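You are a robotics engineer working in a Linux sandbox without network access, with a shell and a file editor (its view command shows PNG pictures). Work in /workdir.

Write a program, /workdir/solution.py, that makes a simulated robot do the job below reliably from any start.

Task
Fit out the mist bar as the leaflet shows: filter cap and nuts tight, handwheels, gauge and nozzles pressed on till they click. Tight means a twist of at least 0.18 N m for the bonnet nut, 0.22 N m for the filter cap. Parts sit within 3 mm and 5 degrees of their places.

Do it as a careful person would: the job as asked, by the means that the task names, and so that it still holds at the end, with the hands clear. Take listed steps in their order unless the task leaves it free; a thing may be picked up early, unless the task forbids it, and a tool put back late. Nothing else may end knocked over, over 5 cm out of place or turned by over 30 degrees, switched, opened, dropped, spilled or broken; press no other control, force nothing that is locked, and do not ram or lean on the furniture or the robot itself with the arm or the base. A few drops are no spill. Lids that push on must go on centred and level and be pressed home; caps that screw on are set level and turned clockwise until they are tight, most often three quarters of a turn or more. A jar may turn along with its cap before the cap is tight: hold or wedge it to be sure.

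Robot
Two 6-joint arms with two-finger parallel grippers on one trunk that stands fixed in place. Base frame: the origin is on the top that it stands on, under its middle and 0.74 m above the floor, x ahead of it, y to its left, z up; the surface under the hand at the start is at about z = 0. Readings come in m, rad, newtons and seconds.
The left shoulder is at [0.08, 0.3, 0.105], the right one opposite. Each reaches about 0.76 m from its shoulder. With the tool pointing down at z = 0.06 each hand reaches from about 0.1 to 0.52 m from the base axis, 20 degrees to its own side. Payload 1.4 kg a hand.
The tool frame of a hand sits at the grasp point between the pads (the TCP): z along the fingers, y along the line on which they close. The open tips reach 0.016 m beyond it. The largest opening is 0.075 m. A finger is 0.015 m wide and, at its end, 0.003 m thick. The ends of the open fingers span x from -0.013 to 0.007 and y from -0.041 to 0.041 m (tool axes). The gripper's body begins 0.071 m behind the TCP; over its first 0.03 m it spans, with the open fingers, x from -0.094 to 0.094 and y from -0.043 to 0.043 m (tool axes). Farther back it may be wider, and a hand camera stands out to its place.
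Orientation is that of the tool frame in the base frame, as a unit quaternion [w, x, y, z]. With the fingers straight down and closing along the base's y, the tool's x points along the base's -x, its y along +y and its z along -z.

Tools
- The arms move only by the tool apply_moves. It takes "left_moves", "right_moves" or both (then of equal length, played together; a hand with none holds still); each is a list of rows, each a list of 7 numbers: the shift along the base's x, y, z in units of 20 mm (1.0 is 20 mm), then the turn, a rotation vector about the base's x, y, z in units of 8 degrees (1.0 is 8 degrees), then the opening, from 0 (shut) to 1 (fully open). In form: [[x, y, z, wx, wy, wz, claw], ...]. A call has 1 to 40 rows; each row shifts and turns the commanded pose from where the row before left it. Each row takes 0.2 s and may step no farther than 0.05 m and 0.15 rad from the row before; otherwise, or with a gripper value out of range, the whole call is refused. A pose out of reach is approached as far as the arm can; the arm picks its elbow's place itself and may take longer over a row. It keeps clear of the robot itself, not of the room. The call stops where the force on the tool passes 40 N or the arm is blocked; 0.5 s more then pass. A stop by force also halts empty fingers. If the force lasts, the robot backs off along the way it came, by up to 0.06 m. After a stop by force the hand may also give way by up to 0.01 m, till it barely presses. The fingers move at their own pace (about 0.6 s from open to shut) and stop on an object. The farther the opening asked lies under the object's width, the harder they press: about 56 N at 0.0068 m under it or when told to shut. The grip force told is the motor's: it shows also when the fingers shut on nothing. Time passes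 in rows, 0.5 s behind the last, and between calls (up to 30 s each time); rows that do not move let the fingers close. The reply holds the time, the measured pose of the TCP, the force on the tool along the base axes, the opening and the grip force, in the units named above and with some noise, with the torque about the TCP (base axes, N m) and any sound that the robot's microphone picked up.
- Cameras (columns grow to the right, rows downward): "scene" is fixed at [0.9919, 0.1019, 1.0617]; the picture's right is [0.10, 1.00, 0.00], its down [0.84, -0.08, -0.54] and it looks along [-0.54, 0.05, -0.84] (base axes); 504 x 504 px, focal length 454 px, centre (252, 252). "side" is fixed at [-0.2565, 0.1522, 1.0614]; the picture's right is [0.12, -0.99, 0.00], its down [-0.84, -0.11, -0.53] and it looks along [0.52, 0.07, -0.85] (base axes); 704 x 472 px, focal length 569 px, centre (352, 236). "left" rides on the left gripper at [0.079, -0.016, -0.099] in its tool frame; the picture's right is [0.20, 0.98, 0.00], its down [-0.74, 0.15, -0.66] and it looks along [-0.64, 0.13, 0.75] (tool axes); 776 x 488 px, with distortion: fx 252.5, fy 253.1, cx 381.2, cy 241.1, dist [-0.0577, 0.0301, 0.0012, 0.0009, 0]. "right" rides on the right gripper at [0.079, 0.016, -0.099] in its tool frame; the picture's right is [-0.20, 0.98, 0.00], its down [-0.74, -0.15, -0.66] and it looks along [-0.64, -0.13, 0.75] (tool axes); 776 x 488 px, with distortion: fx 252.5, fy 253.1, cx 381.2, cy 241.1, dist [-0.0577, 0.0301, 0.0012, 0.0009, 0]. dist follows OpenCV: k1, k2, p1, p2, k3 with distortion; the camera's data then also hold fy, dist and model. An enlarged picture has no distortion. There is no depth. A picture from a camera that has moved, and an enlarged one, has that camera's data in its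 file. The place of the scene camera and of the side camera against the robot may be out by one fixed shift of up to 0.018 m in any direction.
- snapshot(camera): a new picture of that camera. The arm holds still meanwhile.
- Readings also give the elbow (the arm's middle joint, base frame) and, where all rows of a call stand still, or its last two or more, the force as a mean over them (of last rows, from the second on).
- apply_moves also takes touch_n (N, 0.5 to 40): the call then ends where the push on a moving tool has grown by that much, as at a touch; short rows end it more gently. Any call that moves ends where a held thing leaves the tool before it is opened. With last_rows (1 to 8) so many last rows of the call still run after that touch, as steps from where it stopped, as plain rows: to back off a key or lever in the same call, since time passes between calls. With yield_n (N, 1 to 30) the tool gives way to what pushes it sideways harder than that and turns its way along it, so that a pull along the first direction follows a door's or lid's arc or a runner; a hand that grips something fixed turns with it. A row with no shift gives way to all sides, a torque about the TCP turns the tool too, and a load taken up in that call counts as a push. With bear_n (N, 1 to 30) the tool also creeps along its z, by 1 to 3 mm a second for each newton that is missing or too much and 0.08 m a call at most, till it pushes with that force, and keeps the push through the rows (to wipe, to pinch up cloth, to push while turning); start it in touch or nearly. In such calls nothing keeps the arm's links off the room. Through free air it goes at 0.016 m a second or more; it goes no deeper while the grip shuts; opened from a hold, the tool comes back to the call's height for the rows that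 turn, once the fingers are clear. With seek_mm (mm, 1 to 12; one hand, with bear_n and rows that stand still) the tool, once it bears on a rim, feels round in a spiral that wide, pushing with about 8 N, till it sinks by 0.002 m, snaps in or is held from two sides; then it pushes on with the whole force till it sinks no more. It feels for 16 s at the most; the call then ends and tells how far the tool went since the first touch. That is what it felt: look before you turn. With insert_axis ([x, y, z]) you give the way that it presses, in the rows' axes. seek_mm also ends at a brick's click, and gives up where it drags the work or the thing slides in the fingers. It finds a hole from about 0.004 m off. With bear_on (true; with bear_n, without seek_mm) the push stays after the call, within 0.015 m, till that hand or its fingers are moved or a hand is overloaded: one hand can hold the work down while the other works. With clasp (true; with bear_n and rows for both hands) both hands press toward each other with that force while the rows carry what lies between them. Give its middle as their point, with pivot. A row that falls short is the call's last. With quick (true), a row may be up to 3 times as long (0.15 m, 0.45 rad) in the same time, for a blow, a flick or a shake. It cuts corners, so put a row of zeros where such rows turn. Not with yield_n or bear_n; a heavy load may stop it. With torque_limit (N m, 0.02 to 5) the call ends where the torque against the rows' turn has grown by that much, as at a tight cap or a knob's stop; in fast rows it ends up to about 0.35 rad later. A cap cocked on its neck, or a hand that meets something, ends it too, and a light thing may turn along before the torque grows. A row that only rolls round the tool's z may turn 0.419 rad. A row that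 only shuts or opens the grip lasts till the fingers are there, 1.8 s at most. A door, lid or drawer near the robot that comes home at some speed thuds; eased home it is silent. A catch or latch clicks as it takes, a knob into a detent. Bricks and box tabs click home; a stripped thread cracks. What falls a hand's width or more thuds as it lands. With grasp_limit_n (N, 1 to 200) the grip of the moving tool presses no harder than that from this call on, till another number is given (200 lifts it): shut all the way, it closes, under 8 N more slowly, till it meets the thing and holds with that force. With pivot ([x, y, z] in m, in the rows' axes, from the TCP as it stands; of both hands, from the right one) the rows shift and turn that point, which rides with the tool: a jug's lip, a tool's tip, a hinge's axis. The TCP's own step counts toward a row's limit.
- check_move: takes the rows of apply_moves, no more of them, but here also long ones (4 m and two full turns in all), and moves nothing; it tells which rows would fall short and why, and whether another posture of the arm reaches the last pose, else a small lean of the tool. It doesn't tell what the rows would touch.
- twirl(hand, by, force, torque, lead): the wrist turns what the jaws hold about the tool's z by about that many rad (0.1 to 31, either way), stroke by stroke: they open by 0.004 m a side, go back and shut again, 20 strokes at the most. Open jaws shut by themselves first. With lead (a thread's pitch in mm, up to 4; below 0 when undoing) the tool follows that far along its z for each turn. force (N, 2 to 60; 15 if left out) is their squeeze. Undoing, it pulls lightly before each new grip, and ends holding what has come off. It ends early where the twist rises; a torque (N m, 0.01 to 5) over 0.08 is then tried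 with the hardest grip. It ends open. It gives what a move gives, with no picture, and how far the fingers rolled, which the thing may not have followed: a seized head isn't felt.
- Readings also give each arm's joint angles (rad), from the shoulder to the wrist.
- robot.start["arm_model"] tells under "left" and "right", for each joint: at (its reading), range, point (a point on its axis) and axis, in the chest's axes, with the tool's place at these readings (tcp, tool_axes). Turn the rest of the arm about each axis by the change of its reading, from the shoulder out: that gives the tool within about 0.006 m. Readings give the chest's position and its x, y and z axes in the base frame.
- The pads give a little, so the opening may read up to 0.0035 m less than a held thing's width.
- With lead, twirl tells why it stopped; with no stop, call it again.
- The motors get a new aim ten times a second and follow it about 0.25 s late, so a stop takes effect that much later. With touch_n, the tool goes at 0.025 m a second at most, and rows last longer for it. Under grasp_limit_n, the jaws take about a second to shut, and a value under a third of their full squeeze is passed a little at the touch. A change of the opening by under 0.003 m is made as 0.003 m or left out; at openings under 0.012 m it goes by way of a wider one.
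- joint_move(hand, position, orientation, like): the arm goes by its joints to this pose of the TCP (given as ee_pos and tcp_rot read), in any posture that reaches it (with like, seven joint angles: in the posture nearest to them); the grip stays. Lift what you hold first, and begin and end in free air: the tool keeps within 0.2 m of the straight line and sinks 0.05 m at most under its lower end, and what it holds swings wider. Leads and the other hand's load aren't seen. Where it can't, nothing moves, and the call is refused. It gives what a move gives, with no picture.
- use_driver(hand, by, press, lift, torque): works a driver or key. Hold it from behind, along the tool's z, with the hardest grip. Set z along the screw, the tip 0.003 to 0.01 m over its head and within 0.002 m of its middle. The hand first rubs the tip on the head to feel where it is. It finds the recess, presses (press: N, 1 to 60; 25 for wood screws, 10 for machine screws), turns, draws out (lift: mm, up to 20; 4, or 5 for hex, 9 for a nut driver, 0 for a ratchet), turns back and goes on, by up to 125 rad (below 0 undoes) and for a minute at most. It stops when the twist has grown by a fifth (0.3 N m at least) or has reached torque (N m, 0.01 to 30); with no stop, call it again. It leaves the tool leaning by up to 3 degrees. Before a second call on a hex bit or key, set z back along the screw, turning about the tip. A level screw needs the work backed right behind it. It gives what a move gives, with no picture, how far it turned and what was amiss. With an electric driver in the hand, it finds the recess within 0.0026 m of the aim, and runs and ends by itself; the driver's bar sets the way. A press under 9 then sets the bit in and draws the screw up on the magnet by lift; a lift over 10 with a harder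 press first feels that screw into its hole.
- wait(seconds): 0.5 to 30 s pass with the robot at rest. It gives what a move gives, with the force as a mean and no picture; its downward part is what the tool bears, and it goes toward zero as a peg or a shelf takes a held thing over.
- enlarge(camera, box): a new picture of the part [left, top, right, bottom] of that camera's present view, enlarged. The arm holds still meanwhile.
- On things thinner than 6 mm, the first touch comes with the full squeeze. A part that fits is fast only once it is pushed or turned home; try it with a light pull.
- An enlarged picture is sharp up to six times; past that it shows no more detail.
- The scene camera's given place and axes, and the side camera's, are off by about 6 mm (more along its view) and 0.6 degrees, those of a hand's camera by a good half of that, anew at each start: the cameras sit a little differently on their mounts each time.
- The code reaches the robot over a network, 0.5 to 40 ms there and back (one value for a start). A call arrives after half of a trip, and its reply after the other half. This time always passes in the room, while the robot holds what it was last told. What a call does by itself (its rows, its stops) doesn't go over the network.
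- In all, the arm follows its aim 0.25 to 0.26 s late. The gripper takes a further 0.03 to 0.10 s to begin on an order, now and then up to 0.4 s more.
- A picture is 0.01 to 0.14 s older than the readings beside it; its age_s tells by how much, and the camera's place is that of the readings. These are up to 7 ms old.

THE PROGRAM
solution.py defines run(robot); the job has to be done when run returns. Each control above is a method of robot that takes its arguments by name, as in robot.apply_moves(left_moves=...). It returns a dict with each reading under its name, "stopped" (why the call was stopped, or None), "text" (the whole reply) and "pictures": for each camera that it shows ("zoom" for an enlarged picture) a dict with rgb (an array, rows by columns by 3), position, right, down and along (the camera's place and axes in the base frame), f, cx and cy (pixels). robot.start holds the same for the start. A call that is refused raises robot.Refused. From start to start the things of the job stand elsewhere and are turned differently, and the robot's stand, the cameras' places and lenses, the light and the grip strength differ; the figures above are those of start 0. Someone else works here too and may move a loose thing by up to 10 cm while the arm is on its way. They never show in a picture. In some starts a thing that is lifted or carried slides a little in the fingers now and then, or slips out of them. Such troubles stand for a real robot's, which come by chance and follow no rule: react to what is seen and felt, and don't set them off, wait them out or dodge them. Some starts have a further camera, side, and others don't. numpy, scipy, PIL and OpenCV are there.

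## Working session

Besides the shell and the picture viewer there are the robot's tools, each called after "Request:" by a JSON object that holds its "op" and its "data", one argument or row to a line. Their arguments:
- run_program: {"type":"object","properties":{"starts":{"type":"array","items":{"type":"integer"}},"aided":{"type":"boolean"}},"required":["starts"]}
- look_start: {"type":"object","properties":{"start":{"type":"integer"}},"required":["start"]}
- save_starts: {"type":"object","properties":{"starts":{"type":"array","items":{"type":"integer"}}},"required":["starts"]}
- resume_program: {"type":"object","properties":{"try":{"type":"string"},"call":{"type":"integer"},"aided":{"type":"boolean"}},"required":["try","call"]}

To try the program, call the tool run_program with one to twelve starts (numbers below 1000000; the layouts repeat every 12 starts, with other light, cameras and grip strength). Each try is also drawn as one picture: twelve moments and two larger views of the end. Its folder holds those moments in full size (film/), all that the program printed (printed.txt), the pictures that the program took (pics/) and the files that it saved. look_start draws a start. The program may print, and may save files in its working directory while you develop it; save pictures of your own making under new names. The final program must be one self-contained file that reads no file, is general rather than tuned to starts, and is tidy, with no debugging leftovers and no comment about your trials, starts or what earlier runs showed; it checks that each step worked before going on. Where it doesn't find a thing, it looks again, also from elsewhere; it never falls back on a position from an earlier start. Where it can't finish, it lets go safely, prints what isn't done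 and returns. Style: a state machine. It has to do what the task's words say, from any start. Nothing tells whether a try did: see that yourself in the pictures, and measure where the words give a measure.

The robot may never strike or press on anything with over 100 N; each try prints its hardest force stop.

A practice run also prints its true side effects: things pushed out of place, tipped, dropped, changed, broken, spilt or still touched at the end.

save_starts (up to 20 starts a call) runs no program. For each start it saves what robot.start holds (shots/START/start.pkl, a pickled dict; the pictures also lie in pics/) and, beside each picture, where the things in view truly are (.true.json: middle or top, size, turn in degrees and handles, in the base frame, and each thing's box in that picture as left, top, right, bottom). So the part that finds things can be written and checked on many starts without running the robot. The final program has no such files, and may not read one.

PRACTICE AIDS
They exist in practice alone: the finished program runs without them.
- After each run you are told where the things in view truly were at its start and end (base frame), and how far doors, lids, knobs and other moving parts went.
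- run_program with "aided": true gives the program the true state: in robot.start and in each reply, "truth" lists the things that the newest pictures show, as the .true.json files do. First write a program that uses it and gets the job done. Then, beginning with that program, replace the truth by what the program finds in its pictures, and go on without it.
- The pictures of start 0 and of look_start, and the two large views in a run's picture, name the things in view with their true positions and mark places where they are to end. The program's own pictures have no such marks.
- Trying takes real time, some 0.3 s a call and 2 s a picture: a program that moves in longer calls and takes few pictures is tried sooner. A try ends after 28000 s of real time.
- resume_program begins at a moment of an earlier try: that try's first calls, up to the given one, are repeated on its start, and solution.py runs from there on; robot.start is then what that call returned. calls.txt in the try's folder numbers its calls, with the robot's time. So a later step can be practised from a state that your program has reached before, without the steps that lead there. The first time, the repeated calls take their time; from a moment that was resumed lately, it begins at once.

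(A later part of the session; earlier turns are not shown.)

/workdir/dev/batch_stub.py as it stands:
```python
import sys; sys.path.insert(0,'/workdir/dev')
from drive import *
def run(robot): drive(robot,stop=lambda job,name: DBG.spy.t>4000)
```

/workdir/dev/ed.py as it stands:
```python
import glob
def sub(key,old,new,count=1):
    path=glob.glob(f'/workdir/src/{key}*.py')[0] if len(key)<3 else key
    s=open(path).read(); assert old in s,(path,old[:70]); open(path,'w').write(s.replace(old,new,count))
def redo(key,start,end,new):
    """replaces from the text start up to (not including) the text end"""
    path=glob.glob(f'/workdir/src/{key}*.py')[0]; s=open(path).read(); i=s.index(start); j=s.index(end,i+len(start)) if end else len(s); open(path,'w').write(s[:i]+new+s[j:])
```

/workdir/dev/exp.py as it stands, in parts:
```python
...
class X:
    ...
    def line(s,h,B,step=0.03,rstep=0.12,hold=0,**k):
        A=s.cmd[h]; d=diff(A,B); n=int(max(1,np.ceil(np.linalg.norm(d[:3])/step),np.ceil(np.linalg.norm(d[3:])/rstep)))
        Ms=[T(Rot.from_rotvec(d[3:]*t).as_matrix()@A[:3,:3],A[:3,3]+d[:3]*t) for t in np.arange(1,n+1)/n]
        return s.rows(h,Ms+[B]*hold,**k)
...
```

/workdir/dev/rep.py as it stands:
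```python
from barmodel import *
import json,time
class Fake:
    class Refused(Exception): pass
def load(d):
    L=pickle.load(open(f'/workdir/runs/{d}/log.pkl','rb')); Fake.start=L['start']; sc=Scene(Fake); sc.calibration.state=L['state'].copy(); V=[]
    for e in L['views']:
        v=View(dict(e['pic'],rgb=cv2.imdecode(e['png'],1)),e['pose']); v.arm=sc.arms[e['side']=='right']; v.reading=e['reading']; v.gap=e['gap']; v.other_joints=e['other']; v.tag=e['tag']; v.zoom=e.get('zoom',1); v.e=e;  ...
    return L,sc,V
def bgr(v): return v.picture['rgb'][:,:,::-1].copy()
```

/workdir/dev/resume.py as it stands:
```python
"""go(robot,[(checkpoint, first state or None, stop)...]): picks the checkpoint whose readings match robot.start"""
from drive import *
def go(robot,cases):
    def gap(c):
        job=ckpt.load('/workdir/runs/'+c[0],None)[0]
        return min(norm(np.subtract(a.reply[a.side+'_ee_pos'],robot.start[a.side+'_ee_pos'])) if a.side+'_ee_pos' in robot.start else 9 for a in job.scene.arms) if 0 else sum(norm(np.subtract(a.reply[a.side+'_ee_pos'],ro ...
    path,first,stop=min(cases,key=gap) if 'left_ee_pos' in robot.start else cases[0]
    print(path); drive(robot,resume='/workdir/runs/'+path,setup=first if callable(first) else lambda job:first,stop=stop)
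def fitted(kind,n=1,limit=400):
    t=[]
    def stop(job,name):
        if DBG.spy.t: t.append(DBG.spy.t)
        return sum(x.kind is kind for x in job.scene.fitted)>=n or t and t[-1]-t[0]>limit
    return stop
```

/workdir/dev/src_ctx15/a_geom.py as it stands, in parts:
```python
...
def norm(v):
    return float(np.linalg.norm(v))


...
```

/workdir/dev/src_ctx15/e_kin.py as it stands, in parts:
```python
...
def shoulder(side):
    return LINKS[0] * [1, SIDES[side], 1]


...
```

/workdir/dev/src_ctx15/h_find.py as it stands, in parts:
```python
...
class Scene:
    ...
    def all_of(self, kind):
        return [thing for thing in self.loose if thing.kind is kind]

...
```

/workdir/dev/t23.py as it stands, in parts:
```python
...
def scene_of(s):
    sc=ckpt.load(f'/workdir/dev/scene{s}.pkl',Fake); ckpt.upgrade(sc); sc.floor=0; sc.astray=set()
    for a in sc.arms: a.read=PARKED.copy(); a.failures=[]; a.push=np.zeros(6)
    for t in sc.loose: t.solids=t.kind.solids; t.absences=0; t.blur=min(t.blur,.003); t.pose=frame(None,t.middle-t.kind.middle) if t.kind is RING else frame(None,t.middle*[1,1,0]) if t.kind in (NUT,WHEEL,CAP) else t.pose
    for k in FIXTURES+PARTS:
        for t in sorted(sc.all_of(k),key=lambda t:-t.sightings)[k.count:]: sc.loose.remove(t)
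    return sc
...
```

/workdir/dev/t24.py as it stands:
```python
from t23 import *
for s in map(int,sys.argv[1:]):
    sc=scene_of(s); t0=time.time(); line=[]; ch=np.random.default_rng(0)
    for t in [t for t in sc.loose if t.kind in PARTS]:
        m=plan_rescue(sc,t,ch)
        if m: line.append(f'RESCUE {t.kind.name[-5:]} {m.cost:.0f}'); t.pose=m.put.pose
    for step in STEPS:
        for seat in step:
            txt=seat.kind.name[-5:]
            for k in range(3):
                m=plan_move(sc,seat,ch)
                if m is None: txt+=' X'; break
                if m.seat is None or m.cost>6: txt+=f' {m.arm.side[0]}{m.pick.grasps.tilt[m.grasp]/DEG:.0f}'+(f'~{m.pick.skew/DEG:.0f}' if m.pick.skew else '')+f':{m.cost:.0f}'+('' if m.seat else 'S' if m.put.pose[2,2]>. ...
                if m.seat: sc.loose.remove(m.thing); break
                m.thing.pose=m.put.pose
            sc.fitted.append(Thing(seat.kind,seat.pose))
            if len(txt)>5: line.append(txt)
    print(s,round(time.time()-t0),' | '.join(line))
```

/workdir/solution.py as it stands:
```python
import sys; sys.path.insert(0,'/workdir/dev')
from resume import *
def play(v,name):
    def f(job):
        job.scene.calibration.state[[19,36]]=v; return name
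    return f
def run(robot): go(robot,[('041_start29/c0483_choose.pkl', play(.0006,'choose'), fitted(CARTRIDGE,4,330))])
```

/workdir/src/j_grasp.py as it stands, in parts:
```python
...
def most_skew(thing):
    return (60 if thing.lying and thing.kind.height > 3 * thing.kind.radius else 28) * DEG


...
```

View /workdir/runs/044_start29/s0531_down.jpg

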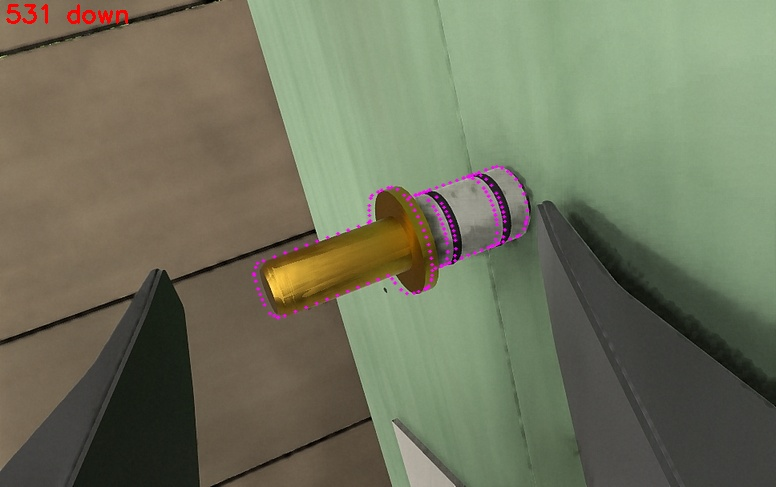

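```bash
cd /workdir/dev && sed -i 's/m=plan_move(sc,seat,ch)/m=plan_move(sc,seat,ch) or plan_clearing(sc,seat.kind,ch)/; s/for k in range(3)/for k in range(4)/' t24.py && (timeout 550 python t24.py 0 1 2 3 4 5 > /tmp/a.txt 2>&1 & timeout 550 python t24.py 6 7 8 9 10 11 > /tmp/b.txt 2>&1; wait; cat /tmp/a.txt /tmp/b.txt | grep -v "^0 t0" | cut -c1-420)
```

```text
0 55  ring l54:8 | gauge l60:5S | ozzle l-60:5S | ozzle r52:10 | ozzle r98:15L l52:9 | ozzle r68:5S
1 32 ozzle l-60:4S | ozzle l52:9 | ozzle r112:12L l52:8 | ozzle r-60:8S
2 55  ring l39~45:15 | ozzle r-60:7S | ozzle l-68:4S | ozzle r-52:5S | ozzle l68:5S
3 31 ozzle r68:6S | ozzle r68:4S | ozzle r68:7S | ozzle r-37~-45:9S
4 24 ozzle r-68:6S | ozzle r-45:7S | ozzle r105:13L r52:8 | ozzle r-68:7S
5 48 RESCUE ozzle 20 | ridge r63:7S | ridge r74~28:21L | ozzle r52:8 | ozzle r-40~-12:13S | ozzle r-82:18L r52:8 | ozzle r52:8
6 33 ozzle r52:9 | ozzle r68:4S | ozzle r-82:19L r52:8 | ozzle r-52:9S
7 50  ring l60:13 | r cap l54:9S | ozzle l-68:4S | ozzle l98:14L l52:8 | ozzle r-60:5S | ozzle r68:10S
8 40 gauge l45:9 | ozzle r-60:5S | ozzle r-38:9S | ozzle r134~39:24L r68:4S | ozzle r98:12L r52:8
9 55  ring l39~45:12 | ozzle r112:13L r52:8 | ozzle r68:5S | ozzle l-60:4S | ozzle r128:13L r52:8
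10 38 ridge r60:8 | ozzle r52:8 | ozzle r112:13L r52:9 | ozzle r112:13L r52:9 | ozzle r-68:9S
11 54 ridge r67~14:11S | wheel r45:10 | ozzle r90:12L r52:9 | ozzle r-98:13L r52:9 | ozzle r128:15L r52:9 | ozzle r98:13L r52:9
```

```bash
cd /workdir/dev && grep -a "MOVE cartridge" ../runs/041_start35/log.txt ../runs/041_start32/log.txt | cut -c1-190; cat > /tmp/e6.py <<'E'
from ed import *
sub('j','''    return (60 if thing.lying and thing.kind.height > 3 * thing.kind.radius else 28) * DEG
''','''    """How far the closing fingers can be relied on to turn a part into line."""
    return (28 if thing.kind.height < 3 * thing.kind.radius else 60 if thing.lying else 15) * DEG
''')
E
PYTHONPATH=. python /tmp/e6.py; python t24.py 5 11 | cut -c1-300; python - <<'E'
from t23 import *
for s in (5,11):
    sc=scene_of(s); print([((t.middle*1e3).round(),round(1e3*norm((t.middle-shoulder('right'))[:2]))) for t in sc.all_of(CARTRIDGE)])
E
```

```text
../runs/041_start35/log.txt:255 t525 MOVE cartridge [512.2 -428.4 29. ] right tilt 7.5 h [0. 0. 44.] skew 0 cost 0.0428 seat [210. 0. 40.5]
../runs/041_start35/log.txt:295 t589 MOVE cartridge [338.4 -317. 29. ] right tilt 0 h [0. 0. 44.] skew 0 cost 8.09e-09 seat [140. 0. 40.5]
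../runs/041_start35/log.txt:333 t651 MOVE cartridge [674.1 -386.9 29. ] right tilt 37.5 h [0. 0. 44.] skew 0 cost 3 seat [70. 0. 40.5]
../runs/041_start35/log.txt:354 t679 MOVE cartridge [678.8 -384.5 29. ] right tilt 45 h [0. 0. 44.] skew 0 cost 4.28 seat [70. 0. 40.5]
../runs/041_start35/log.txt:398 t743 MOVE cartridge [789.9 -452.5 29. ] right tilt 65.7 h [0. 0. 48.4] skew 24.1 cost 13.5 table [424.5 -614.5 0. ]
../runs/041_start35/log.txt:402 t755 MOVE cartridge [795.8 -446.7 29. ] right tilt 68.2 h [0. 0. 46.8] skew 27.7 cost 15.2 table [379.3 -599.7 7.9]
../runs/041_start35/log.txt:431 t796 MOVE cartridge [355. -614.9 11.6] right tilt 45 h [0. 0. 44.] skew 0 cost 3.9 seat [0. 0. 40.5]
../runs/041_start32/log.txt:302 t587 MOVE cartridge [97.7 -535.2 29. ] right tilt 7.5 h [0. 0. 44.] skew 0 cost 0.0428 seat [210. 0. 40.5]
../runs/041_start32/log.txt:341 t648 MOVE cartridge [222.4 -462.6 29. ] right tilt 0 h [0. 0. 44.] skew 0 cost 3.28e-09 seat [140. 0. 40.5]
../runs/041_start32/log.txt:382 t708 MOVE cartridge [262. -602. 29.] right tilt 0 h [0. 0. 44.] skew 0 cost 3.38e-09 seat [70. 0. 40.5]
../runs/041_start32/log.txt:426 t775 MOVE cartridge [443. -804.7 29. ] right tilt 45 h [0. 0. 44.] skew 0 cost 3.59 seat [0. 0. 40.5]
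5 51 RESCUE ozzle 20 | ridge r63:7S | ridge r-40~-12:13S r0:17L | ozzle r52:8 | ozzle r-82:18L r52:8 | ozzle r52:8
11 55 ridge r66~14:11S | wheel r45:10 | ozzle r90:12L r52:9 | ozzle r-98:13L r52:9 | ozzle r128:15L r52:9 | ozzle r98:13L r52:9
[(array([ 622., -269.,   29.]), 563), (array([ 822., -273.,   29.]), 763), (array([ 781., -241.,   29.]), 723), (array([ 576., -448.,   29.]), 537)]
[(array([ 335., -319.,   29.]), 276), (array([ 782., -456.,   28.]), 739), (array([ 665., -391.,   29.]), 612), (array([ 487., -406.,   46.]), 440)]
```

```bash
cd /workdir && cat dev/ev.sh dev/lg.sh; for s in 25 26 27 28 30 31 32 33 34 35; do echo -n "$s: "; grep -a -E "MISSED|LOST|BAULK|SET ASIDE|LEAVE|LOOSEN|NOT THERE|GIVE UP|REFUSED|CRASH|NO WAY|cut short|no move" runs/041_start$s/log.txt | awk '{printf "%s:%s ", $1, $3}'; echo; done
```

```text
#!/bin/bash
# ev.sh RUN START from to : events only
awk -v a=$3 -v b=$4 '$1>=a && $1<=b' /workdir/runs/$1_start$2/log.txt | grep -a -E "MOVE|MISSED|LOST|BAULK|SET|LEAVE|LOOSEN|NOT|GIVE|REFUSED|CRASH|INSPECT| gap |ring tip|ring down|cut short|no move|rethink:${5:+|$5}" | sed -e 's/ t[0-9]* / /' -e 's/ h \[[^]]*\]//' -e 's/ force [0-9.]* / /' -e 's/skew 0 //' -e 's/\.[0-9]\+\([] ]\)/\1/g' -e 's/array//g' | uniq -f1 | cut -c1-105
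#!/bin/bash
# lg.sh RUN START from to [extra grep -v pattern]
awk -v a=$3 -v b=$4 '$1>=a && $1<=b' /workdir/runs/$1_start$2/log.txt | grep -v "^[0-9]* t[0-9]* > \|held 1 0.[6789]\| F [0-9]\| seat 0.[6-9]\|sight  $\| fitted \| bar 0.[789]\| twist ${5:+\\|$5}" | sed 's/ t[0-9]* / /' | cut -c1-140
25: 356:NO 397:NO 400:NO 403:NO 406:NO 409:NO 412:NO 415:NO 418:NO 967:NO 970:NO 973:NO 976:NO 978:NO 981:NO 1169:BAULK 1215:cut 
26: 72:BAULK 72:BAULK 72:BAULK 72:BAULK 72:BAULK 72:SET 101:BAULK 101:BAULK 199:BAULK 1364:BAULK 
27: 1243:NOT 1263:SET 
28: 75:BAULK 75:BAULK 75:BAULK 75:BAULK 75:BAULK 75:SET 186:BAULK 
30: 165:NOT 173:NOT 181:NOT 189:NOT 193:no 195:no 197:no 199:no 201:no 203:no 221:BAULK 443:MISSED 1057:cut 1057:LOST 1255:cut 1256:MISSED 
31: 214:BAULK 366:NO 420:NO 465:NO 468:NO 471:NO 1095:cut 1096:MISSED 1234:SET 1234:LEAVE 1238:LOOSEN 1355:BAULK 1355:BAULK 1413:NOT 
32: 179:NOT 181:cut 1169:NOT 
33: 71:BAULK 71:BAULK 71:BAULK 71:BAULK 71:SET 97:BAULK 97:BAULK 417:MISSED 1064:NOT 1074:NOT 1099:cut 1251:no 1291:BAULK 1291:BAULK 1291:BAULK 1291:BAULK 1291:BAULK 1291:SET 
34: 70:MISSED 78:NOT 89:NOT 104:MISSED 112:NOT 404:MISSED 511:BAULK 610:cut 624:BAULK 624:BAULK 624:BAULK 624:BAULK 624:BAULK 624:SET 966:BAULK 1253:SET 1337:NOT 
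35: 66:NO 351:MISSED 964:NO 984:BAULK 985:BAULK 986:BAULK 987:BAULK 988:BAULK 988:SET 989:BAULK 990:BAULK 991:BAULK 991:SET 992:BAULK 993:BAULK 994:BAULK 994:SET 995:BAULK 996:BAULK 997:BAULK 997:SET 997:LEAVE 1001:LOOSEN 1005:NO 1021:BAULK 1022:BAULK 1023:BAULK 1024:BAULK 1024:SET 1025:BAULK 1025:BAULK 1026:BAULK 1026:SET 1027:BAULK 1028:BAULK 1029:BAULK 1029:SET 1030:BAULK 1031:BAULK 1032:BAULK 1032:SET 1032:LEAVE 1036:LOOSEN 1080:NO 1083:NO 1086:NO 1089:NO 1092:NO 1095:NO 1098:NO 1172:NOT 
```

```bash
cd /workdir && cp dev/batch_stub.py solution.py && cp -r src dev/src_run45
```

```text
(no output)
```

Request:
{"op": "run_program", "data": {
  "starts": [36,37,38,39,40,41,42,43,44,45,46,47],
  "aided": true
}}

```text
start 36: the program ran to its end; ended at 2912 s after 1610 calls; force stops 0; side effects: none; picture: runs/045_start36/film.png
truly, at the start (base frame, m): valve cartridge middle [0.51, 0.036, 0.029], turned -9.0 degrees; valve cartridge middle [0.351, -0.147, 0.029], turned -65.0 degrees; valve cartridge middle [0.368, -0.069, 0.029], turned 32.0 degrees; filter screen middle [0.367, 0.513, 0.031], turned -134.0 degrees; sealing ring middle [0.75, 0.312, 0.031], turned -146.0 degrees; bonnet nut middle [0.292, 0.164, 0.008], turned -31.0 degrees; red handwheel middle [0.285, 0.283, 0.008], turned 165.0 degrees; blue mist nozzle middle [0.189, 0.042, 0.009], turned 128.0 degrees; bonnet nut middle [0.221, 0.127, 0.008], turned 142.0 degrees; red handwheel middle [0.522, 0.398, 0.008], turned 20.0 degrees; orange mist nozzle middle [0.415, -0.02, 0.009], turned -139.0 degrees; bonnet nut middle [0.155, -0.032, 0.008], turned -79.0 degrees; red handwheel middle [0.428, 0.277, 0.008], turned 141.0 degrees; orange mist nozzle middle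 [0.22, -0.012, 0.009], turned -20.0 degrees; bonnet nut middle [0.136, 0.209, 0.008], turned 161.0 degrees; red handwheel middle [0.468, 0.481, 0.008], turned 35.0 degrees
truly, at the end (base frame, m): valve cartridge middle [0.368, 0.085, 0.069], turned -10.0 degrees; valve cartridge middle [0.318, 0.036, 0.069], turned -46.0 degrees; valve cartridge middle [0.467, 0.184, 0.069], turned 73.0 degrees; filter screen middle [0.561, 0.279, 0.071], turned -136.0 degrees; sealing ring middle [0.562, 0.28, 0.08], turned -134.0 degrees; bonnet nut middle [0.467, 0.184, 0.065], turned -14.0 degrees; red handwheel middle [0.318, 0.036, 0.096], turned 33.0 degrees; blue mist nozzle middle [0.513, 0.137, 0.075], turned 39.0 degrees; bonnet nut middle [0.417, 0.134, 0.065], turned -154.0 degrees; red handwheel middle [0.368, 0.085, 0.096], turned 140.0 degrees; orange mist nozzle middle [0.414, 0.038, 0.075], turned -102.0 degrees; bonnet nut middle [0.368, 0.085, 0.065], turned -4.0 degrees; red handwheel middle [0.467, 0.184, 0.096], turned 121.0 degrees; orange mist nozzle middle [0.464, 0.087, 0.075], turned 32.0 degrees; bonnet nut middle [0.318, 0.035, 0.065], turned 177.0 degrees; red handwheel middle [0.417, 0.134, 0.096], turned -16.0 degrees
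Not done: sealing ring, filter cap

start 37: the program ran to its end; ended at 3688 s after 1919 calls; force stops 0; side effects: none; picture: runs/045_start37/film.png
truly, at the start (base frame, m): valve cartridge middle [0.2, -0.006, 0.029], turned -45.0 degrees; valve cartridge middle [0.048, 0.174, 0.029], turned 9.0 degrees; valve cartridge middle [0.561, -0.036, 0.029], turned 59.0 degrees; valve cartridge middle [0.462, 0.116, 0.029], turned 135.0 degrees; filter screen middle [0.453, 0.348, 0.031], turned -111.0 degrees; sealing ring middle [0.364, 0.656, 0.031], turned -108.0 degrees; bonnet nut middle [0.107, 0.502, 0.008], turned -53.0 degrees; red handwheel middle [0.152, 0.436, 0.008], turned -156.0 degrees; blue mist nozzle middle [0.432, 0.266, 0.009], turned 8.0 degrees; bonnet nut middle [0.154, 0.345, 0.008], turned 50.0 degrees; red handwheel middle [0.433, 0.192, 0.008], turned 68.0 degrees; orange mist nozzle middle [0.349, -0.174, 0.009], turned -1.0 degrees; bonnet nut middle [0.19, 0.06, 0.008], turned -3.0 degrees; red handwheel middle [0.143, 0.269, 0.008], turned 159.0 degrees; orange mist nozzle middle [0.485, -0.005, 0.009], turned -147.0 degrees; bonnet nut middle [0.219, 0.204, 0.008], turned -130.0 degrees
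truly, at the end (base frame, m): valve cartridge middle [0.3, 0.15, 0.069], turned -85.0 degrees; valve cartridge middle [0.3, 0.29, 0.069], turned 66.0 degrees; valve cartridge middle [0.3, 0.36, 0.069], turned 175.0 degrees; valve cartridge middle [0.299, 0.22, 0.07], turned -146.0 degrees; filter screen middle [0.3, 0.495, 0.071], turned -170.0 degrees; sealing ring middle [0.3, 0.495, 0.069], turned 123.0 degrees; bonnet nut middle [0.3, 0.36, 0.065], turned -149.0 degrees; red handwheel middle [0.299, 0.22, 0.096], turned -46.0 degrees; blue mist nozzle middle [0.18, 0.062, 0.04], turned 139.0 degrees; bonnet nut middle [0.3, 0.29, 0.065], turned 25.0 degrees; red handwheel middle [0.3, 0.36, 0.096], turned 69.0 degrees; orange mist nozzle middle [0.367, 0.222, 0.076], turned 162.0 degrees; bonnet nut middle [0.3, 0.22, 0.065], turned 17.0 degrees; red handwheel middle [0.3, 0.29, 0.096], turned -111.0 degrees; orange mist nozzle middle [0.366, 0.29, 0.075], turned 87.0 degrees; bonnet nut middle [0.3, 0.15, 0.065], turned -89.0 degrees
Not done: blue nozzle

start 38: the program ran to its end; ended at 2731 s after 1464 calls; force stops 0; side effects: none; picture: runs/045_start38/film.png
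truly, at the start (base frame, m): valve cartridge middle [0.284, 0.063, 0.029], turned -126.0 degrees; valve cartridge middle [0.319, 0.256, 0.029], turned 96.0 degrees; valve cartridge middle [0.162, 0.28, 0.029], turned -30.0 degrees; valve cartridge middle [0.335, -0.136, 0.029], turned 169.0 degrees; filter screen middle [0.408, 0.315, 0.031], turned 56.0 degrees; sealing ring middle [0.799, 0.322, 0.031], turned -110.0 degrees; bonnet nut middle [0.478, 0.099, 0.008], turned 24.0 degrees; red handwheel middle [0.223, 0.31, 0.008], turned -119.0 degrees; blue mist nozzle middle [0.208, 0.2, 0.009], turned -161.0 degrees; bonnet nut middle [0.339, 0.377, 0.008], turned 104.0 degrees; red handwheel middle [0.526, 0.422, 0.008], turned 2.0 degrees; orange mist nozzle middle [0.138, 0.074, 0.009], turned -78.0 degrees; bonnet nut middle [0.133, 0.228, 0.008], turned -44.0 degrees; red handwheel middle [0.441, 0.507, 0.008], turned -172.0 degrees; orange mist nozzle middle [0.236, 0.094, 0.009], turned 88.0 degrees; bonnet nut middle [0.316, -0.247, 0.008], turned 138.0 degrees
truly, at the end (base frame, m): valve cartridge middle [0.417, 0.205, 0.069], turned 54.0 degrees; valve cartridge middle [0.467, 0.255, 0.069], turned 75.0 degrees; valve cartridge middle [0.367, 0.156, 0.069], turned -1.0 degrees; valve cartridge middle [0.318, 0.107, 0.069], turned -101.0 degrees; filter screen middle [0.562, 0.35, 0.071], turned 26.0 degrees; sealing ring middle [0.562, 0.351, 0.069], turned -172.0 degrees; bonnet nut middle [0.417, 0.205, 0.065], turned 168.0 degrees; red handwheel middle [0.417, 0.205, 0.096], turned -69.0 degrees; blue mist nozzle middle [0.366, 0.06, 0.075], turned 91.0 degrees; bonnet nut middle [0.467, 0.255, 0.065], turned 120.0 degrees; red handwheel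 middle [0.367, 0.156, 0.096], turned -18.0 degrees; orange mist nozzle middle [0.464, 0.158, 0.075], turned -14.0 degrees; bonnet nut middle [0.368, 0.156, 0.065], turned 9.0 degrees; red handwheel middle [0.467, 0.255, 0.096], turned 128.0 degrees; orange mist nozzle middle [0.414, 0.11, 0.075], turned -78.0 degrees; bonnet nut middle [0.318, 0.106, 0.065], turned -158.0 degrees
All parts are fitted.

start 39: the program ran to its end; ended at 2744 s after 1316 calls; force stops 0; side effects: none; picture: runs/045_start39/film.png
truly, at the start (base frame, m): valve cartridge middle [0.494, -0.529, 0.029], turned 173.0 degrees; valve cartridge middle [0.34, -0.651, 0.029], turned 0.0 degrees; valve cartridge middle [0.314, -0.561, 0.029], turned -149.0 degrees; valve cartridge middle [0.25, -0.559, 0.029], turned -121.0 degrees; filter screen middle [0.571, -0.01, 0.031], turned 50.0 degrees; sealing ring middle [0.433, -0.03, 0.031], turned -88.0 degrees; bonnet nut middle [0.348, -0.049, 0.008], turned -43.0 degrees; red handwheel middle [0.11, -0.456, 0.008], turned 112.0 degrees; blue mist nozzle middle [0.278, -0.413, 0.014], turned -180.0 degrees; bonnet nut middle [0.122, -0.169, 0.008], turned -6.0 degrees; red handwheel middle [0.148, -0.039, 0.008], turned -177.0 degrees; orange mist nozzle middle [0.467, -0.401, 0.009], turned 25.0 degrees; bonnet nut middle [0.274, -0.634, 0.008], turned 93.0 degrees; red handwheel middle [0.242, -0.271, 0.008], turned 74.0 degrees; orange mist nozzle middle [0.133, -0.583, 0.009], turned -20.0 degrees; bonnet nut middle [0.566, -0.681, 0.008], turned -5.0 degrees
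truly, at the end (base frame, m): valve cartridge middle [0.35, -0.36, 0.069], turned 92.0 degrees; valve cartridge middle [0.35, -0.43, 0.069], turned 128.0 degrees; valve cartridge middle [0.35, -0.29, 0.07], turned -140.0 degrees; valve cartridge middle [0.35, -0.5, 0.07], turned 48.0 degrees; filter screen middle [0.349, -0.156, 0.071], turned 1.0 degrees; sealing ring middle [0.35, -0.154, 0.069], turned -123.0 degrees; bonnet nut middle [0.35, -0.5, 0.065], turned -51.0 degrees; red handwheel middle [0.11, -0.456, 0.008], turned 112.0 degrees; blue mist nozzle middle [0.416, -0.5, 0.075], turned 85.0 degrees; bonnet nut middle [0.35, -0.36, 0.065], turned -64.0 degrees; red handwheel middle [0.35, -0.36, 0.096], turned 162.0 degrees; orange mist nozzle middle [0.416, -0.43, 0.075], turned -83.0 degrees; bonnet nut middle [0.35, -0.43, 0.065], turned 93.0 degrees; red handwheel middle [0.35, -0.43, 0.096], turned -35.0 degrees; orange mist nozzle middle [0.417, -0.361, 0.075], turned 153.0 degrees; bonnet nut middle [0.637, -0.743, 0.008], turned -5.0 degrees
Not done: bonnet nut, handwheel

start 40: the program ran to its end; ended at 2706 s after 1387 calls; force stops 0; side effects: none; picture: runs/045_start40/film.png
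truly, at the start (base frame, m): valve cartridge middle [0.202, -0.336, 0.029], turned 117.0 degrees; valve cartridge middle [0.501, -0.397, 0.029], turned -178.0 degrees; valve cartridge middle [0.535, -0.657, 0.029], turned 101.0 degrees; valve cartridge middle [0.301, -0.402, 0.029], turned 169.0 degrees; filter screen middle [0.413, 0.181, 0.031], turned 62.0 degrees; sealing ring middle [0.489, 0.089, 0.031], turned -86.0 degrees; bonnet nut middle [0.143, -0.137, 0.008], turned 55.0 degrees; red handwheel middle [0.393, 0.063, 0.008], turned -86.0 degrees; blue mist nozzle middle [0.506, -0.546, 0.009], turned -3.0 degrees; bonnet nut middle [0.494, -0.301, 0.008], turned 102.0 degrees; red handwheel middle [0.252, -0.146, 0.008], turned -125.0 degrees; orange mist nozzle middle [0.546, -0.707, 0.009], turned 1.0 degrees; bonnet nut middle [0.126, -0.425, 0.008], turned -139.0 degrees; red handwheel middle [0.135, 0.032, 0.008], turned 37.0 degrees; orange mist nozzle middle [0.546, -0.538, 0.009], turned 85.0 degrees; bonnet nut middle [0.266, -0.531, 0.008], turned -1.0 degrees
truly, at the end (base frame, m): valve cartridge middle [0.35, -0.4, 0.069], turned -93.0 degrees; valve cartridge middle [0.35, -0.19, 0.069], turned -21.0 degrees; valve cartridge middle [0.35, -0.33, 0.069], turned -122.0 degrees; valve cartridge middle [0.35, -0.26, 0.069], turned -61.0 degrees; filter screen middle [0.349, -0.056, 0.071], turned 102.0 degrees; sealing ring middle [0.351, -0.054, 0.069], turned -60.0 degrees; bonnet nut middle [0.35, -0.19, 0.065], turned 17.0 degrees; red handwheel middle [0.35, -0.19, 0.096], turned -102.0 degrees; blue mist nozzle middle [0.416, -0.19, 0.075], turned -10.0 degrees; bonnet nut middle [0.35, -0.26, 0.065], turned 84.0 degrees; red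 handwheel middle [0.35, -0.4, 0.096], turned -30.0 degrees; orange mist nozzle middle [0.416, -0.26, 0.075], turned -149.0 degrees; bonnet nut middle [0.35, -0.33, 0.065], turned -77.0 degrees; red handwheel middle [0.35, -0.26, 0.096], turned 155.0 degrees; orange mist nozzle middle [0.416, -0.33, 0.075], turned -163.0 degrees; bonnet nut middle [0.35, -0.4, 0.065], turned 136.0 degrees
All parts are fitted.

start 41: the program ran to its end; ended at 2545 s after 1395 calls; force stops 0; side effects: none; picture: runs/045_start41/film.png
truly, at the start (base frame, m): valve cartridge middle [0.827, -0.26, 0.029], turned -66.0 degrees; valve cartridge middle [0.784, -0.233, 0.029], turned -40.0 degrees; valve cartridge middle [0.622, -0.259, 0.029], turned 180.0 degrees; valve cartridge middle [0.58, -0.438, 0.029], turned -50.0 degrees; filter screen middle [0.364, 0.257, 0.031], turned 72.0 degrees; sealing ring middle [0.175, 0.059, 0.031], turned -45.0 degrees; bonnet nut middle [0.31, -0.515, 0.008], turned 113.0 degrees; red handwheel middle [0.204, -0.199, 0.008], turned 28.0 degrees; blue mist nozzle middle [0.397, -0.565, 0.009], turned -48.0 degrees; bonnet nut middle [0.364, -0.368, 0.008], turned 94.0 degrees; red handwheel middle [0.341, -0.277, 0.008], turned -55.0 degrees; orange mist nozzle middle [0.75, -0.285, 0.009], turned -4.0 degrees; bonnet nut middle [0.405, -0.311, 0.008], turned 47.0 degrees; red handwheel middle [0.261, -0.239, 0.008], turned -106.0 degrees; orange mist nozzle middle [0.652, -0.519, 0.009], turned 55.0 degrees; bonnet nut middle [0.42, -0.471, 0.008], turned 13.0 degrees
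truly, at the end (base frame, m): valve cartridge middle [0.87, -0.238, 0.012], turned -48.0 degrees; valve cartridge middle [0.431, -0.219, 0.069], turned -80.0 degrees; valve cartridge middle [0.48, -0.269, 0.07], turned -127.0 degrees; valve cartridge middle [0.53, -0.318, 0.069], turned 19.0 degrees; filter screen middle [0.287, -0.074, 0.071], turned 23.0 degrees; sealing ring middle [0.286, -0.074, 0.069], turned -39.0 degrees; bonnet nut middle [0.431, -0.219, 0.065], turned -98.0 degrees; red handwheel middle [0.204, -0.199, 0.008], turned 28.0 degrees; blue mist nozzle middle [0.429, -0.123, 0.075], turned 131.0 degrees; bonnet nut middle [0.53, -0.318, 0.065], turned 74.0 degrees; red handwheel middle [0.431, -0.219, 0.096], turned -25.0 degrees; orange mist nozzle middle [0.528, -0.222, 0.075], turned -43.0 degrees; bonnet nut middle [0.481, -0.269, 0.065], turned 73.0 degrees; red handwheel middle [0.48, -0.269, 0.096], turned -106.0 degrees; orange mist nozzle middle [0.479, -0.172, 0.075], turned 136.0 degrees; bonnet nut middle [0.42, -0.471, 0.008], turned 13.0 degrees
Not done: cartridge, bonnet nut, handwheel

start 42: the program ran to its end; ended at 2606 s after 1317 calls; force stops 0; side effects: none; picture: runs/045_start42/film.png
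truly, at the start (base frame, m): valve cartridge middle [0.599, -0.626, 0.029], turned -43.0 degrees; valve cartridge middle [0.284, -0.382, 0.029], turned -150.0 degrees; valve cartridge middle [0.33, -0.638, 0.029], turned 156.0 degrees; valve cartridge middle [0.484, -0.582, 0.029], turned -95.0 degrees; filter screen middle [0.513, -0.147, 0.031], turned -178.0 degrees; sealing ring middle [0.459, 0.061, 0.031], turned -103.0 degrees; bonnet nut middle [0.256, -0.275, 0.008], turned 88.0 degrees; red handwheel middle [0.143, -0.08, 0.008], turned -80.0 degrees; blue mist nozzle middle [0.139, -0.43, 0.009], turned -106.0 degrees; bonnet nut middle [0.204, -0.087, 0.008], turned -101.0 degrees; red handwheel middle [0.261, -0.189, 0.008], turned 118.0 degrees; orange mist nozzle middle [0.577, -0.509, 0.009], turned 42.0 degrees; bonnet nut middle [0.257, -0.462, 0.008], turned 171.0 degrees; red handwheel middle [0.184, -0.204, 0.008], turned -121.0 degrees; orange mist nozzle middle [0.463, -0.364, 0.009], turned -81.0 degrees; bonnet nut middle [0.214, -0.549, 0.008], turned -21.0 degrees
truly, at the end (base frame, m): valve cartridge middle [0.35, -0.33, 0.069], turned 36.0 degrees; valve cartridge middle [0.35, -0.19, 0.069], turned -10.0 degrees; valve cartridge middle [0.35, -0.4, 0.069], turned 15.0 degrees; valve cartridge middle [0.35, -0.26, 0.069], turned -97.0 degrees; filter screen middle [0.351, -0.054, 0.071], turned -138.0 degrees; sealing ring middle [0.35, -0.056, 0.069], turned -112.0 degrees; bonnet nut middle [0.35, -0.4, 0.065], turned -109.0 degrees; red handwheel middle [0.35, -0.26, 0.096], turned 41.0 degrees; blue mist nozzle middle [0.417, -0.189, 0.075], turned -139.0 degrees; bonnet nut middle [0.35, -0.19, 0.065], turned 63.0 degrees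; red handwheel middle [0.35, -0.33, 0.096], turned 88.0 degrees; orange mist nozzle middle [0.416, -0.26, 0.075], turned -88.0 degrees; bonnet nut middle [0.35, -0.26, 0.065], turned 33.0 degrees; red handwheel middle [0.35, -0.4, 0.096], turned -2.0 degrees; orange mist nozzle middle [0.416, -0.33, 0.075], turned -74.0 degrees; bonnet nut middle [0.35, -0.33, 0.065], turned 147.0 degrees
Not done: blue nozzle

start 43: the program ran to its end; ended at 2972 s after 1579 calls; force stops 0; side effects: none; picture: runs/045_start43/film.png
truly, at the start (base frame, m): valve cartridge middle [0.101, -0.128, 0.029], turned -15.0 degrees; valve cartridge middle [0.154, 0.329, 0.029], turned 69.0 degrees; valve cartridge middle [0.193, -0.214, 0.029], turned -123.0 degrees; valve cartridge middle [0.071, 0.05, 0.029], turned 124.0 degrees; filter screen middle [0.618, 0.424, 0.031], turned -125.0 degrees; sealing ring middle [0.759, 0.355, 0.031], turned -121.0 degrees; bonnet nut middle [0.29, 0.309, 0.008], turned -180.0 degrees; red handwheel middle [0.377, 0.292, 0.008], turned -45.0 degrees; blue mist nozzle middle [0.262, 0.088, 0.009], turned -128.0 degrees; bonnet nut middle [0.367, 0.387, 0.008], turned 121.0 degrees; red handwheel middle [0.485, 0.459, 0.008], turned -150.0 degrees; orange mist nozzle middle [0.386, -0.136, 0.009], turned 38.0 degrees; bonnet nut middle [0.163, 0.17, 0.008], turned 61.0 degrees; red handwheel middle [0.418, 0.344, 0.008], turned -175.0 degrees; orange mist nozzle middle [0.327, -0.131, 0.009], turned -177.0 degrees; bonnet nut middle [0.165, 0.253, 0.008], turned 30.0 degrees
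truly, at the end (base frame, m): valve cartridge middle [0.467, 0.254, 0.069], turned -16.0 degrees; valve cartridge middle [0.318, 0.106, 0.069], turned 27.0 degrees; valve cartridge middle [0.368, 0.156, 0.069], turned 175.0 degrees; filter screen middle [0.563, 0.35, 0.071], turned -116.0 degrees; sealing ring middle [0.561, 0.351, 0.069], turned -68.0 degrees; bonnet nut middle [0.467, 0.255, 0.065], turned -158.0 degrees; red handwheel middle [0.417, 0.205, 0.096], turned 155.0 degrees; blue mist nozzle middle [0.513, 0.209, 0.075], turned -133.0 degrees; bonnet nut middle [0.417, 0.205, 0.065], turned 65.0 degrees; red handwheel middle [0.467, 0.254, 0.096], turned -109.0 degrees; orange mist nozzle middle [0.415, 0.109, 0.075], turned -10.0 degrees; bonnet nut middle [0.318, 0.106, 0.065], turned 145.0 degrees; red handwheel middle [0.368, 0.156, 0.096], turned -105.0 degrees; orange mist nozzle middle [0.464, 0.159, 0.075], turned -131.0 degrees; bonnet nut middle [0.368, 0.156, 0.065], turned 64.0 degrees; red handwheel middle [0.318, 0.106, 0.096], turned -1.0 degrees
Not done: gauge

start 44: the program ran to its end; ended at 3078 s after 1594 calls; force stops 0; side effects: none; picture: runs/045_start44/film.png
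truly, at the start (base frame, m): valve cartridge middle [0.222, -0.463, 0.029], turned 147.0 degrees; valve cartridge middle [0.096, -0.535, 0.029], turned 169.0 degrees; valve cartridge middle [0.26, -0.598, 0.029], turned -17.0 degrees; valve cartridge middle [0.444, -0.808, 0.029], turned 102.0 degrees; filter screen middle [0.472, -0.162, 0.031], turned 75.0 degrees; sealing ring middle [0.424, -0.023, 0.031], turned -98.0 degrees; bonnet nut middle [0.273, -0.335, 0.008], turned -163.0 degrees; red handwheel middle [0.15, 0.012, 0.008], turned 20.0 degrees; blue mist nozzle middle [0.478, -0.469, 0.009], turned -60.0 degrees; bonnet nut middle [0.177, -0.358, 0.008], turned -7.0 degrees; red handwheel middle [0.487, -0.244, 0.008], turned 141.0 degrees; orange mist nozzle middle [0.495, -0.737, 0.009], turned -95.0 degrees; bonnet nut middle [0.568, -0.614, 0.008], turned -163.0 degrees; red handwheel middle [0.298, 0.086, 0.008], turned 86.0 degrees; orange mist nozzle middle [0.584, -0.718, 0.009], turned 173.0 degrees; bonnet nut middle [0.167, -0.58, 0.008], turned 122.0 degrees
truly, at the end (base frame, m): valve cartridge middle [0.35, -0.5, 0.069], turned -123.0 degrees; valve cartridge middle [0.35, -0.43, 0.069], turned -61.0 degrees; valve cartridge middle [0.35, -0.36, 0.069], turned 153.0 degrees; valve cartridge middle [0.35, -0.29, 0.069], turned 129.0 degrees; filter screen middle [0.35, -0.154, 0.071], turned -18.0 degrees; sealing ring middle [0.35, -0.156, 0.069], turned -122.0 degrees; bonnet nut middle [0.35, -0.36, 0.065], turned 164.0 degrees; red handwheel middle [0.35, -0.5, 0.096], turned 179.0 degrees; blue mist nozzle middle [0.478, -0.469, 0.009], turned -60.0 degrees; bonnet nut middle [0.35, -0.43, 0.065], turned 134.0 degrees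; red handwheel middle [0.35, -0.43, 0.096], turned 121.0 degrees; orange mist nozzle middle [0.416, -0.43, 0.075], turned 45.0 degrees; bonnet nut middle [0.35, -0.29, 0.065], turned -91.0 degrees; red handwheel middle [0.35, -0.36, 0.096], turned 26.0 degrees; orange mist nozzle middle [0.416, -0.361, 0.075], turned 139.0 degrees; bonnet nut middle [0.35, -0.5, 0.065], turned -153.0 degrees
Not done: blue nozzle

start 45: the program ran to its end; ended at 2476 s after 1284 calls; force stops 0; side effects: none; picture: runs/045_start45/film.png
truly, at the start (base frame, m): valve cartridge middle [0.384, -0.153, 0.029], turned -43.0 degrees; valve cartridge middle [0.394, 0.234, 0.029], turned 125.0 degrees; valve cartridge middle [0.082, 0.158, 0.029], turned -159.0 degrees; valve cartridge middle [0.365, -0.301, 0.029], turned 148.0 degrees; filter screen middle [0.558, 0.094, 0.031], turned 51.0 degrees; sealing ring middle [0.798, 0.234, 0.031], turned -120.0 degrees; bonnet nut middle [0.518, 0.035, 0.008], turned -80.0 degrees; red handwheel middle [0.476, 0.441, 0.008], turned -150.0 degrees; blue mist nozzle middle [0.408, -0.029, 0.009], turned -63.0 degrees; bonnet nut middle [0.417, 0.299, 0.008], turned 157.0 degrees; red handwheel middle [0.348, 0.345, 0.008], turned 79.0 degrees; orange mist nozzle middle [0.148, 0.053, 0.009], turned 142.0 degrees; bonnet nut middle [0.212, 0.102, 0.008], turned -9.0 degrees; red handwheel middle [0.324, 0.17, 0.008], turned -31.0 degrees; orange mist nozzle middle [0.231, 0.018, 0.04], turned 116.0 degrees; bonnet nut middle [0.314, 0.277, 0.008], turned 45.0 degrees
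truly, at the end (base frame, m): valve cartridge middle [0.368, 0.085, 0.069], turned 97.0 degrees; valve cartridge middle [0.467, 0.184, 0.069], turned 54.0 degrees; valve cartridge middle [0.417, 0.134, 0.069], turned -170.0 degrees; valve cartridge middle [0.318, 0.036, 0.069], turned -143.0 degrees; filter screen middle [0.563, 0.279, 0.071], turned 121.0 degrees; sealing ring middle [0.562, 0.279, 0.069], turned 161.0 degrees; bonnet nut middle [0.318, 0.035, 0.065], turned -46.0 degrees; red handwheel middle [0.417, 0.134, 0.096], turned 31.0 degrees; blue mist nozzle middle [0.514, 0.137, 0.075], turned 88.0 degrees; bonnet nut middle [0.417, 0.134, 0.065], turned 121.0 degrees; red handwheel middle [0.368, 0.085, 0.096], turned -12.0 degrees; orange mist nozzle middle [0.415, 0.038, 0.075], turned 110.0 degrees; bonnet nut middle [0.467, 0.184, 0.065], turned 2.0 degrees; red handwheel middle [0.467, 0.184, 0.096], turned -71.0 degrees; orange mist nozzle middle [0.464, 0.088, 0.075], turned 136.0 degrees; bonnet nut middle [0.368, 0.085, 0.065], turned 157.0 degrees
All parts are fitted.

start 46: the simulator could not run this start; take another

start 47: the program ran to its end; ended at 2789 s after 1470 calls; force stops 0; side effects: none; picture: runs/045_start47/film.png
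truly, at the start (base frame, m): valve cartridge middle [0.347, -0.313, 0.029], turned 34.0 degrees; valve cartridge middle [0.522, -0.421, 0.029], turned 149.0 degrees; valve cartridge middle [0.802, -0.44, 0.029], turned -35.0 degrees; valve cartridge middle [0.682, -0.376, 0.029], turned 36.0 degrees; filter screen middle [0.234, 0.168, 0.031], turned -73.0 degrees; sealing ring middle [0.186, 0.042, 0.031], turned -46.0 degrees; bonnet nut middle [0.294, -0.46, 0.008], turned 163.0 degrees; red handwheel middle [0.182, -0.299, 0.008], turned -64.0 degrees; blue mist nozzle middle [0.543, -0.333, 0.009], turned -66.0 degrees; bonnet nut middle [0.314, -0.543, 0.008], turned 20.0 degrees; red handwheel middle [0.207, -0.211, 0.008], turned 20.0 degrees; orange mist nozzle middle [0.66, -0.264, 0.009], turned -159.0 degrees; bonnet nut middle [0.297, -0.354, 0.008], turned -164.0 degrees; red handwheel middle [-0.068, -0.072, 0.008], turned -148.0 degrees; orange mist nozzle middle [0.442, -0.403, 0.009], turned -78.0 degrees; bonnet nut middle [0.463, -0.161, 0.008], turned 66.0 degrees
truly, at the end (base frame, m): valve cartridge middle [0.41, -0.269, 0.069], turned -106.0 degrees; valve cartridge middle [0.46, -0.318, 0.069], turned 148.0 degrees; valve cartridge middle [0.311, -0.17, 0.069], turned 14.0 degrees; valve cartridge middle [0.36, -0.219, 0.069], turned 44.0 degrees; filter screen middle [0.217, -0.074, 0.071], turned 168.0 degrees; sealing ring middle [0.215, -0.075, 0.069], turned -85.0 degrees; bonnet nut middle [0.361, -0.219, 0.065], turned -70.0 degrees; red handwheel middle [0.46, -0.318, 0.096], turned 97.0 degrees; blue mist nozzle middle [0.358, -0.123, 0.075], turned 153.0 degrees; bonnet nut middle [0.41, -0.269, 0.065], turned 88.0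 degrees; red handwheel middle [0.41, -0.269, 0.096], turned -1.0 degrees; orange mist nozzle middle [0.408, -0.172, 0.075], turned -115.0 degrees; bonnet nut middle [0.46, -0.318, 0.065], turned -71.0 degrees; red handwheel middle [0.36, -0.219, 0.096], turned 22.0 degrees; orange mist nozzle middle [0.457, -0.221, 0.075], turned -129.0 degrees; bonnet nut middle [0.311, -0.17, 0.065], turned 47.0 degrees
All parts are fitted.
```

```bash
cd /workdir; for s in 36 37 38 39 40 41 42 43 44 45 47; do echo -n "$s: "; grep -a -E "MISSED|LOST|BAULK|SET ASIDE|LEAVE|LOOSEN|NOT THERE|GIVE UP|REFUSED|CRASH|NO WAY|cut short|no move" runs/045_start$s/log.txt | awk '{k=$3; if (k==p) {n++} else {if (p!="") printf "%s:%s%s ", f, p, (n>1?"x" n:""); p=k; f=$1; n=1}} END {printf "%s:%s%s", f, p, (n>1?"x" n:"")}'; echo; done
```

```text
36: 137:SET 137:LEAVE 141:LOOSENx2 214:NOT 256:MISSEDx7 518:GIVE 1457:MISSED
37: 430:NOx15 1447:NOT 1732:GIVE 1747:SET 1842:NOT 1874:cutx2
38: 1190:BAULK 1228:SET 1228:LEAVE 1232:LOOSEN 1361:BAULK
39: 756:nox13 835:NOT 839:nox4 849:GIVE 1011:SET 1199:MISSEDx2 1237:NOT
40: 670:cut 671:MISSED 1074:cut 1074:BAULK 1086:NOT 1311:MISSED
41: 148:cut 148:MISSED 458:cut 554:MISSED 555:cut 582:MISSED 585:NOT 591:nox17 645:GIVE 1046:NOT
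42: 420:MISSED 1095:nox17 1139:GIVE 1219:SET 1219:LEAVE 1223:LOOSEN 1228:NOT
43: 125:MISSEDx2 483:NO 498:cut 1133:LOST 1140:no 1146:NOTx4 1183:no 1189:NOTx2 1240:nox15 1288:GIVE
44: 1036:NOT 1326:GIVE 1353:NOT 1569:BAULK
45: 394:MISSED
47: 82:NO 171:NOT 192:cut 193:MISSED 818:no 1042:NO 1113:NOTx2
```

```bash
cd /workdir && dev/lg.sh 045 36 108 260 "again\|   dip" | cut -c1-150 | head -90
```

```text
116 INSPECT filter screen felt True seen True [-0.2 -0.2 -0.1] [-0.1 0.5] TRUE [1. 1.] z[ 40. 102.] yaw -134.0 tilt 0
116 FITTED filter screen
116 MOVE sealing ring [747.7 309.3 31. ] left tilt 54 h [0. 25.4 3. ] skew 0 cost 4.75 seat [-135.  0. 66.2]
120 seen [1.5 2.6 0.1] slip [0. 0. -3.7] arm off [0.6 -1.8 6.8 -5. -19.1 -1.2]
133 ring tip [1.6 -4.1 -1.1] moved [0.3 -0.4 0.6]
135 gap 4.3 width 4.6 force 22.3 [-0.2 -0. -0.7 -0.1 0.9 0. ]
137 held 2 0.49 15 [0.5 -0.3 -0.6 39.3 11.1 -27.2] True
137 rethink: cost inf 11.9
137 SET ASIDE
137 LEAVE
141 LOOSEN
142 MOVE sealing ring [760.9 312.2 25.8] left tilt 72 h [0. 25.4 3. ] skew 0 cost 13.6 seat [-135.  0. 66.2]
146 seen [0.2 -0.8 2. ] slip [0. 0. -0.] arm off [-1. 1.9 -7. -13.6 57. -2.9]
158 ring tip [-0.4 -1. 1.2] moved [0.4 0.3 -0.6]
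160 gap 3.9 width 4.6 force 23.2 [0.2 -0.1 0.5 -0.3 -1.2 -0.8]
162 held 1 0.3 8 [1.5 0. 2.1 -5.1 -70.9 6.4] False
164 bar None None slip [0. 0. -0.]
165 held 3 0.43 23 [8.1 0.5 1.3 100.4 -170.7 57. ] False
165 sight [0.8 0.4 46. -5.1 6.6] TRUE [-5.  1.] z[109. 117.] yaw -93.0 tilt 2
167 sight [-3. 0. 20.3 1.8 -12.5] TRUE [-7. -0.] z[86. 94.] yaw -93.0 tilt 2
168 rethink: cost 5.24 13.7
170 bar 0.59 141 slip [-0.2 0.4 -1.6]
171 held 4 0.93 83 [-3.7 0.7 8.1 -201.8 -23.8 2.7] False
171 sight [1.2 9.1 47.5 62.7 -33.7] TRUE [0. 7.] z[110. 121.] yaw 177.0 tilt 4
171 rethink: cost 3.85 13.2
173 bar None None slip [0. 0. -0.]
174 held 2 0.59 11 [0.8 0.6 1.6 12.7 -34.6 103.5] False
174 sight [-0.8 1. 47.1 -7. 2.9] TRUE [ 1. -2.] z[107. 119.] yaw -132.0 tilt 4
176 sight [-2.1 0.6 22.7 58.5 27.7] TRUE [ 2. -3.] z[85. 96.] yaw -132.0 tilt 4
178 sight [2. 1. 23.4 -6.4 16.1] TRUE [ 6. -3.] z[88. 95.] yaw -132.0 tilt 0
180 ring over [0.4 0.7 25.1 83.2 84.5] far [0.7 0.7 -0. ] TRUE [ 3. -3.] z[ 86. 101.] yaw -132.0 tilt 7
187 ring down [0.2 1.5 16.9 73.6 93.1] tip 3.65
192 held 3 0.69 31 [-2.9 -0.9 -1.7 -25. -64. -131.7] False
192 sight [-1. 0.6 20.8 13.2 -17.7] TRUE [ 2. -3.] z[85. 92.] yaw -132.0 tilt 1
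196 INSPECT sealing ring felt True seen True [-0.2 0.4 12.2] [9. -21.4] TRUE [ 1. -1.] z[64. 99.] yaw -131.0 tilt 25
199 INSPECT sealing ring felt True seen True [-0.5 -0.7 11.8] [9.2 -22.3] TRUE [ 1. -1.] z[64. 99.] yaw -131.0 tilt 25
211 ring pressed [-0.4 -0.8 -0.2]
213 INSPECT sealing ring felt True seen False [0. 0. 0.] [0. 0.] TRUE [ 1. -1.] z[63. 99.] yaw -127.0 tilt 25
213 LOOSEN
214 NOT THERE
218 MOVE sealing ring [562.3 280.4 69.2] left tilt 39 h [0. -25.4 3. ] skew 45 cost 16.1 seat [-135.  0. 66.2]
222 seen [6.2 71.5 10.3] slip [-0.6 -0.7 -0.5] arm off [80.3 -51.1 22.5 738.2 -83.5 -2716.7]
222 MOVE sealing ring [561.4 281.3 80.5] left tilt 36 h [0. 25.4 3. ] skew 0 cost 6.56 seat [-135.  0. 66.2]
226 seen [-0.4 0.2 -0.3] slip [0.9 0.5 -0.8] arm off [-0.7 -1.3 -0.2 -1.8 -3. 0.7]
235 ring tip [-5. 2. 11.] moved [-0.5 0.9 0.7]
245 ring tip [-4.4 1.2 11.2] moved [-0.2 -0.5 -0.5]
255 ring tip [-6.1 1.3 11.3] moved [0.2 -0.7 -0. ]
256 MISSED
259 MOVE sealing ring [560.9 280.7 80.1] left tilt 33 h [0. 25.4 3. ] skew 0 cost 7.13 seat [-135.  0. 66.2]
```

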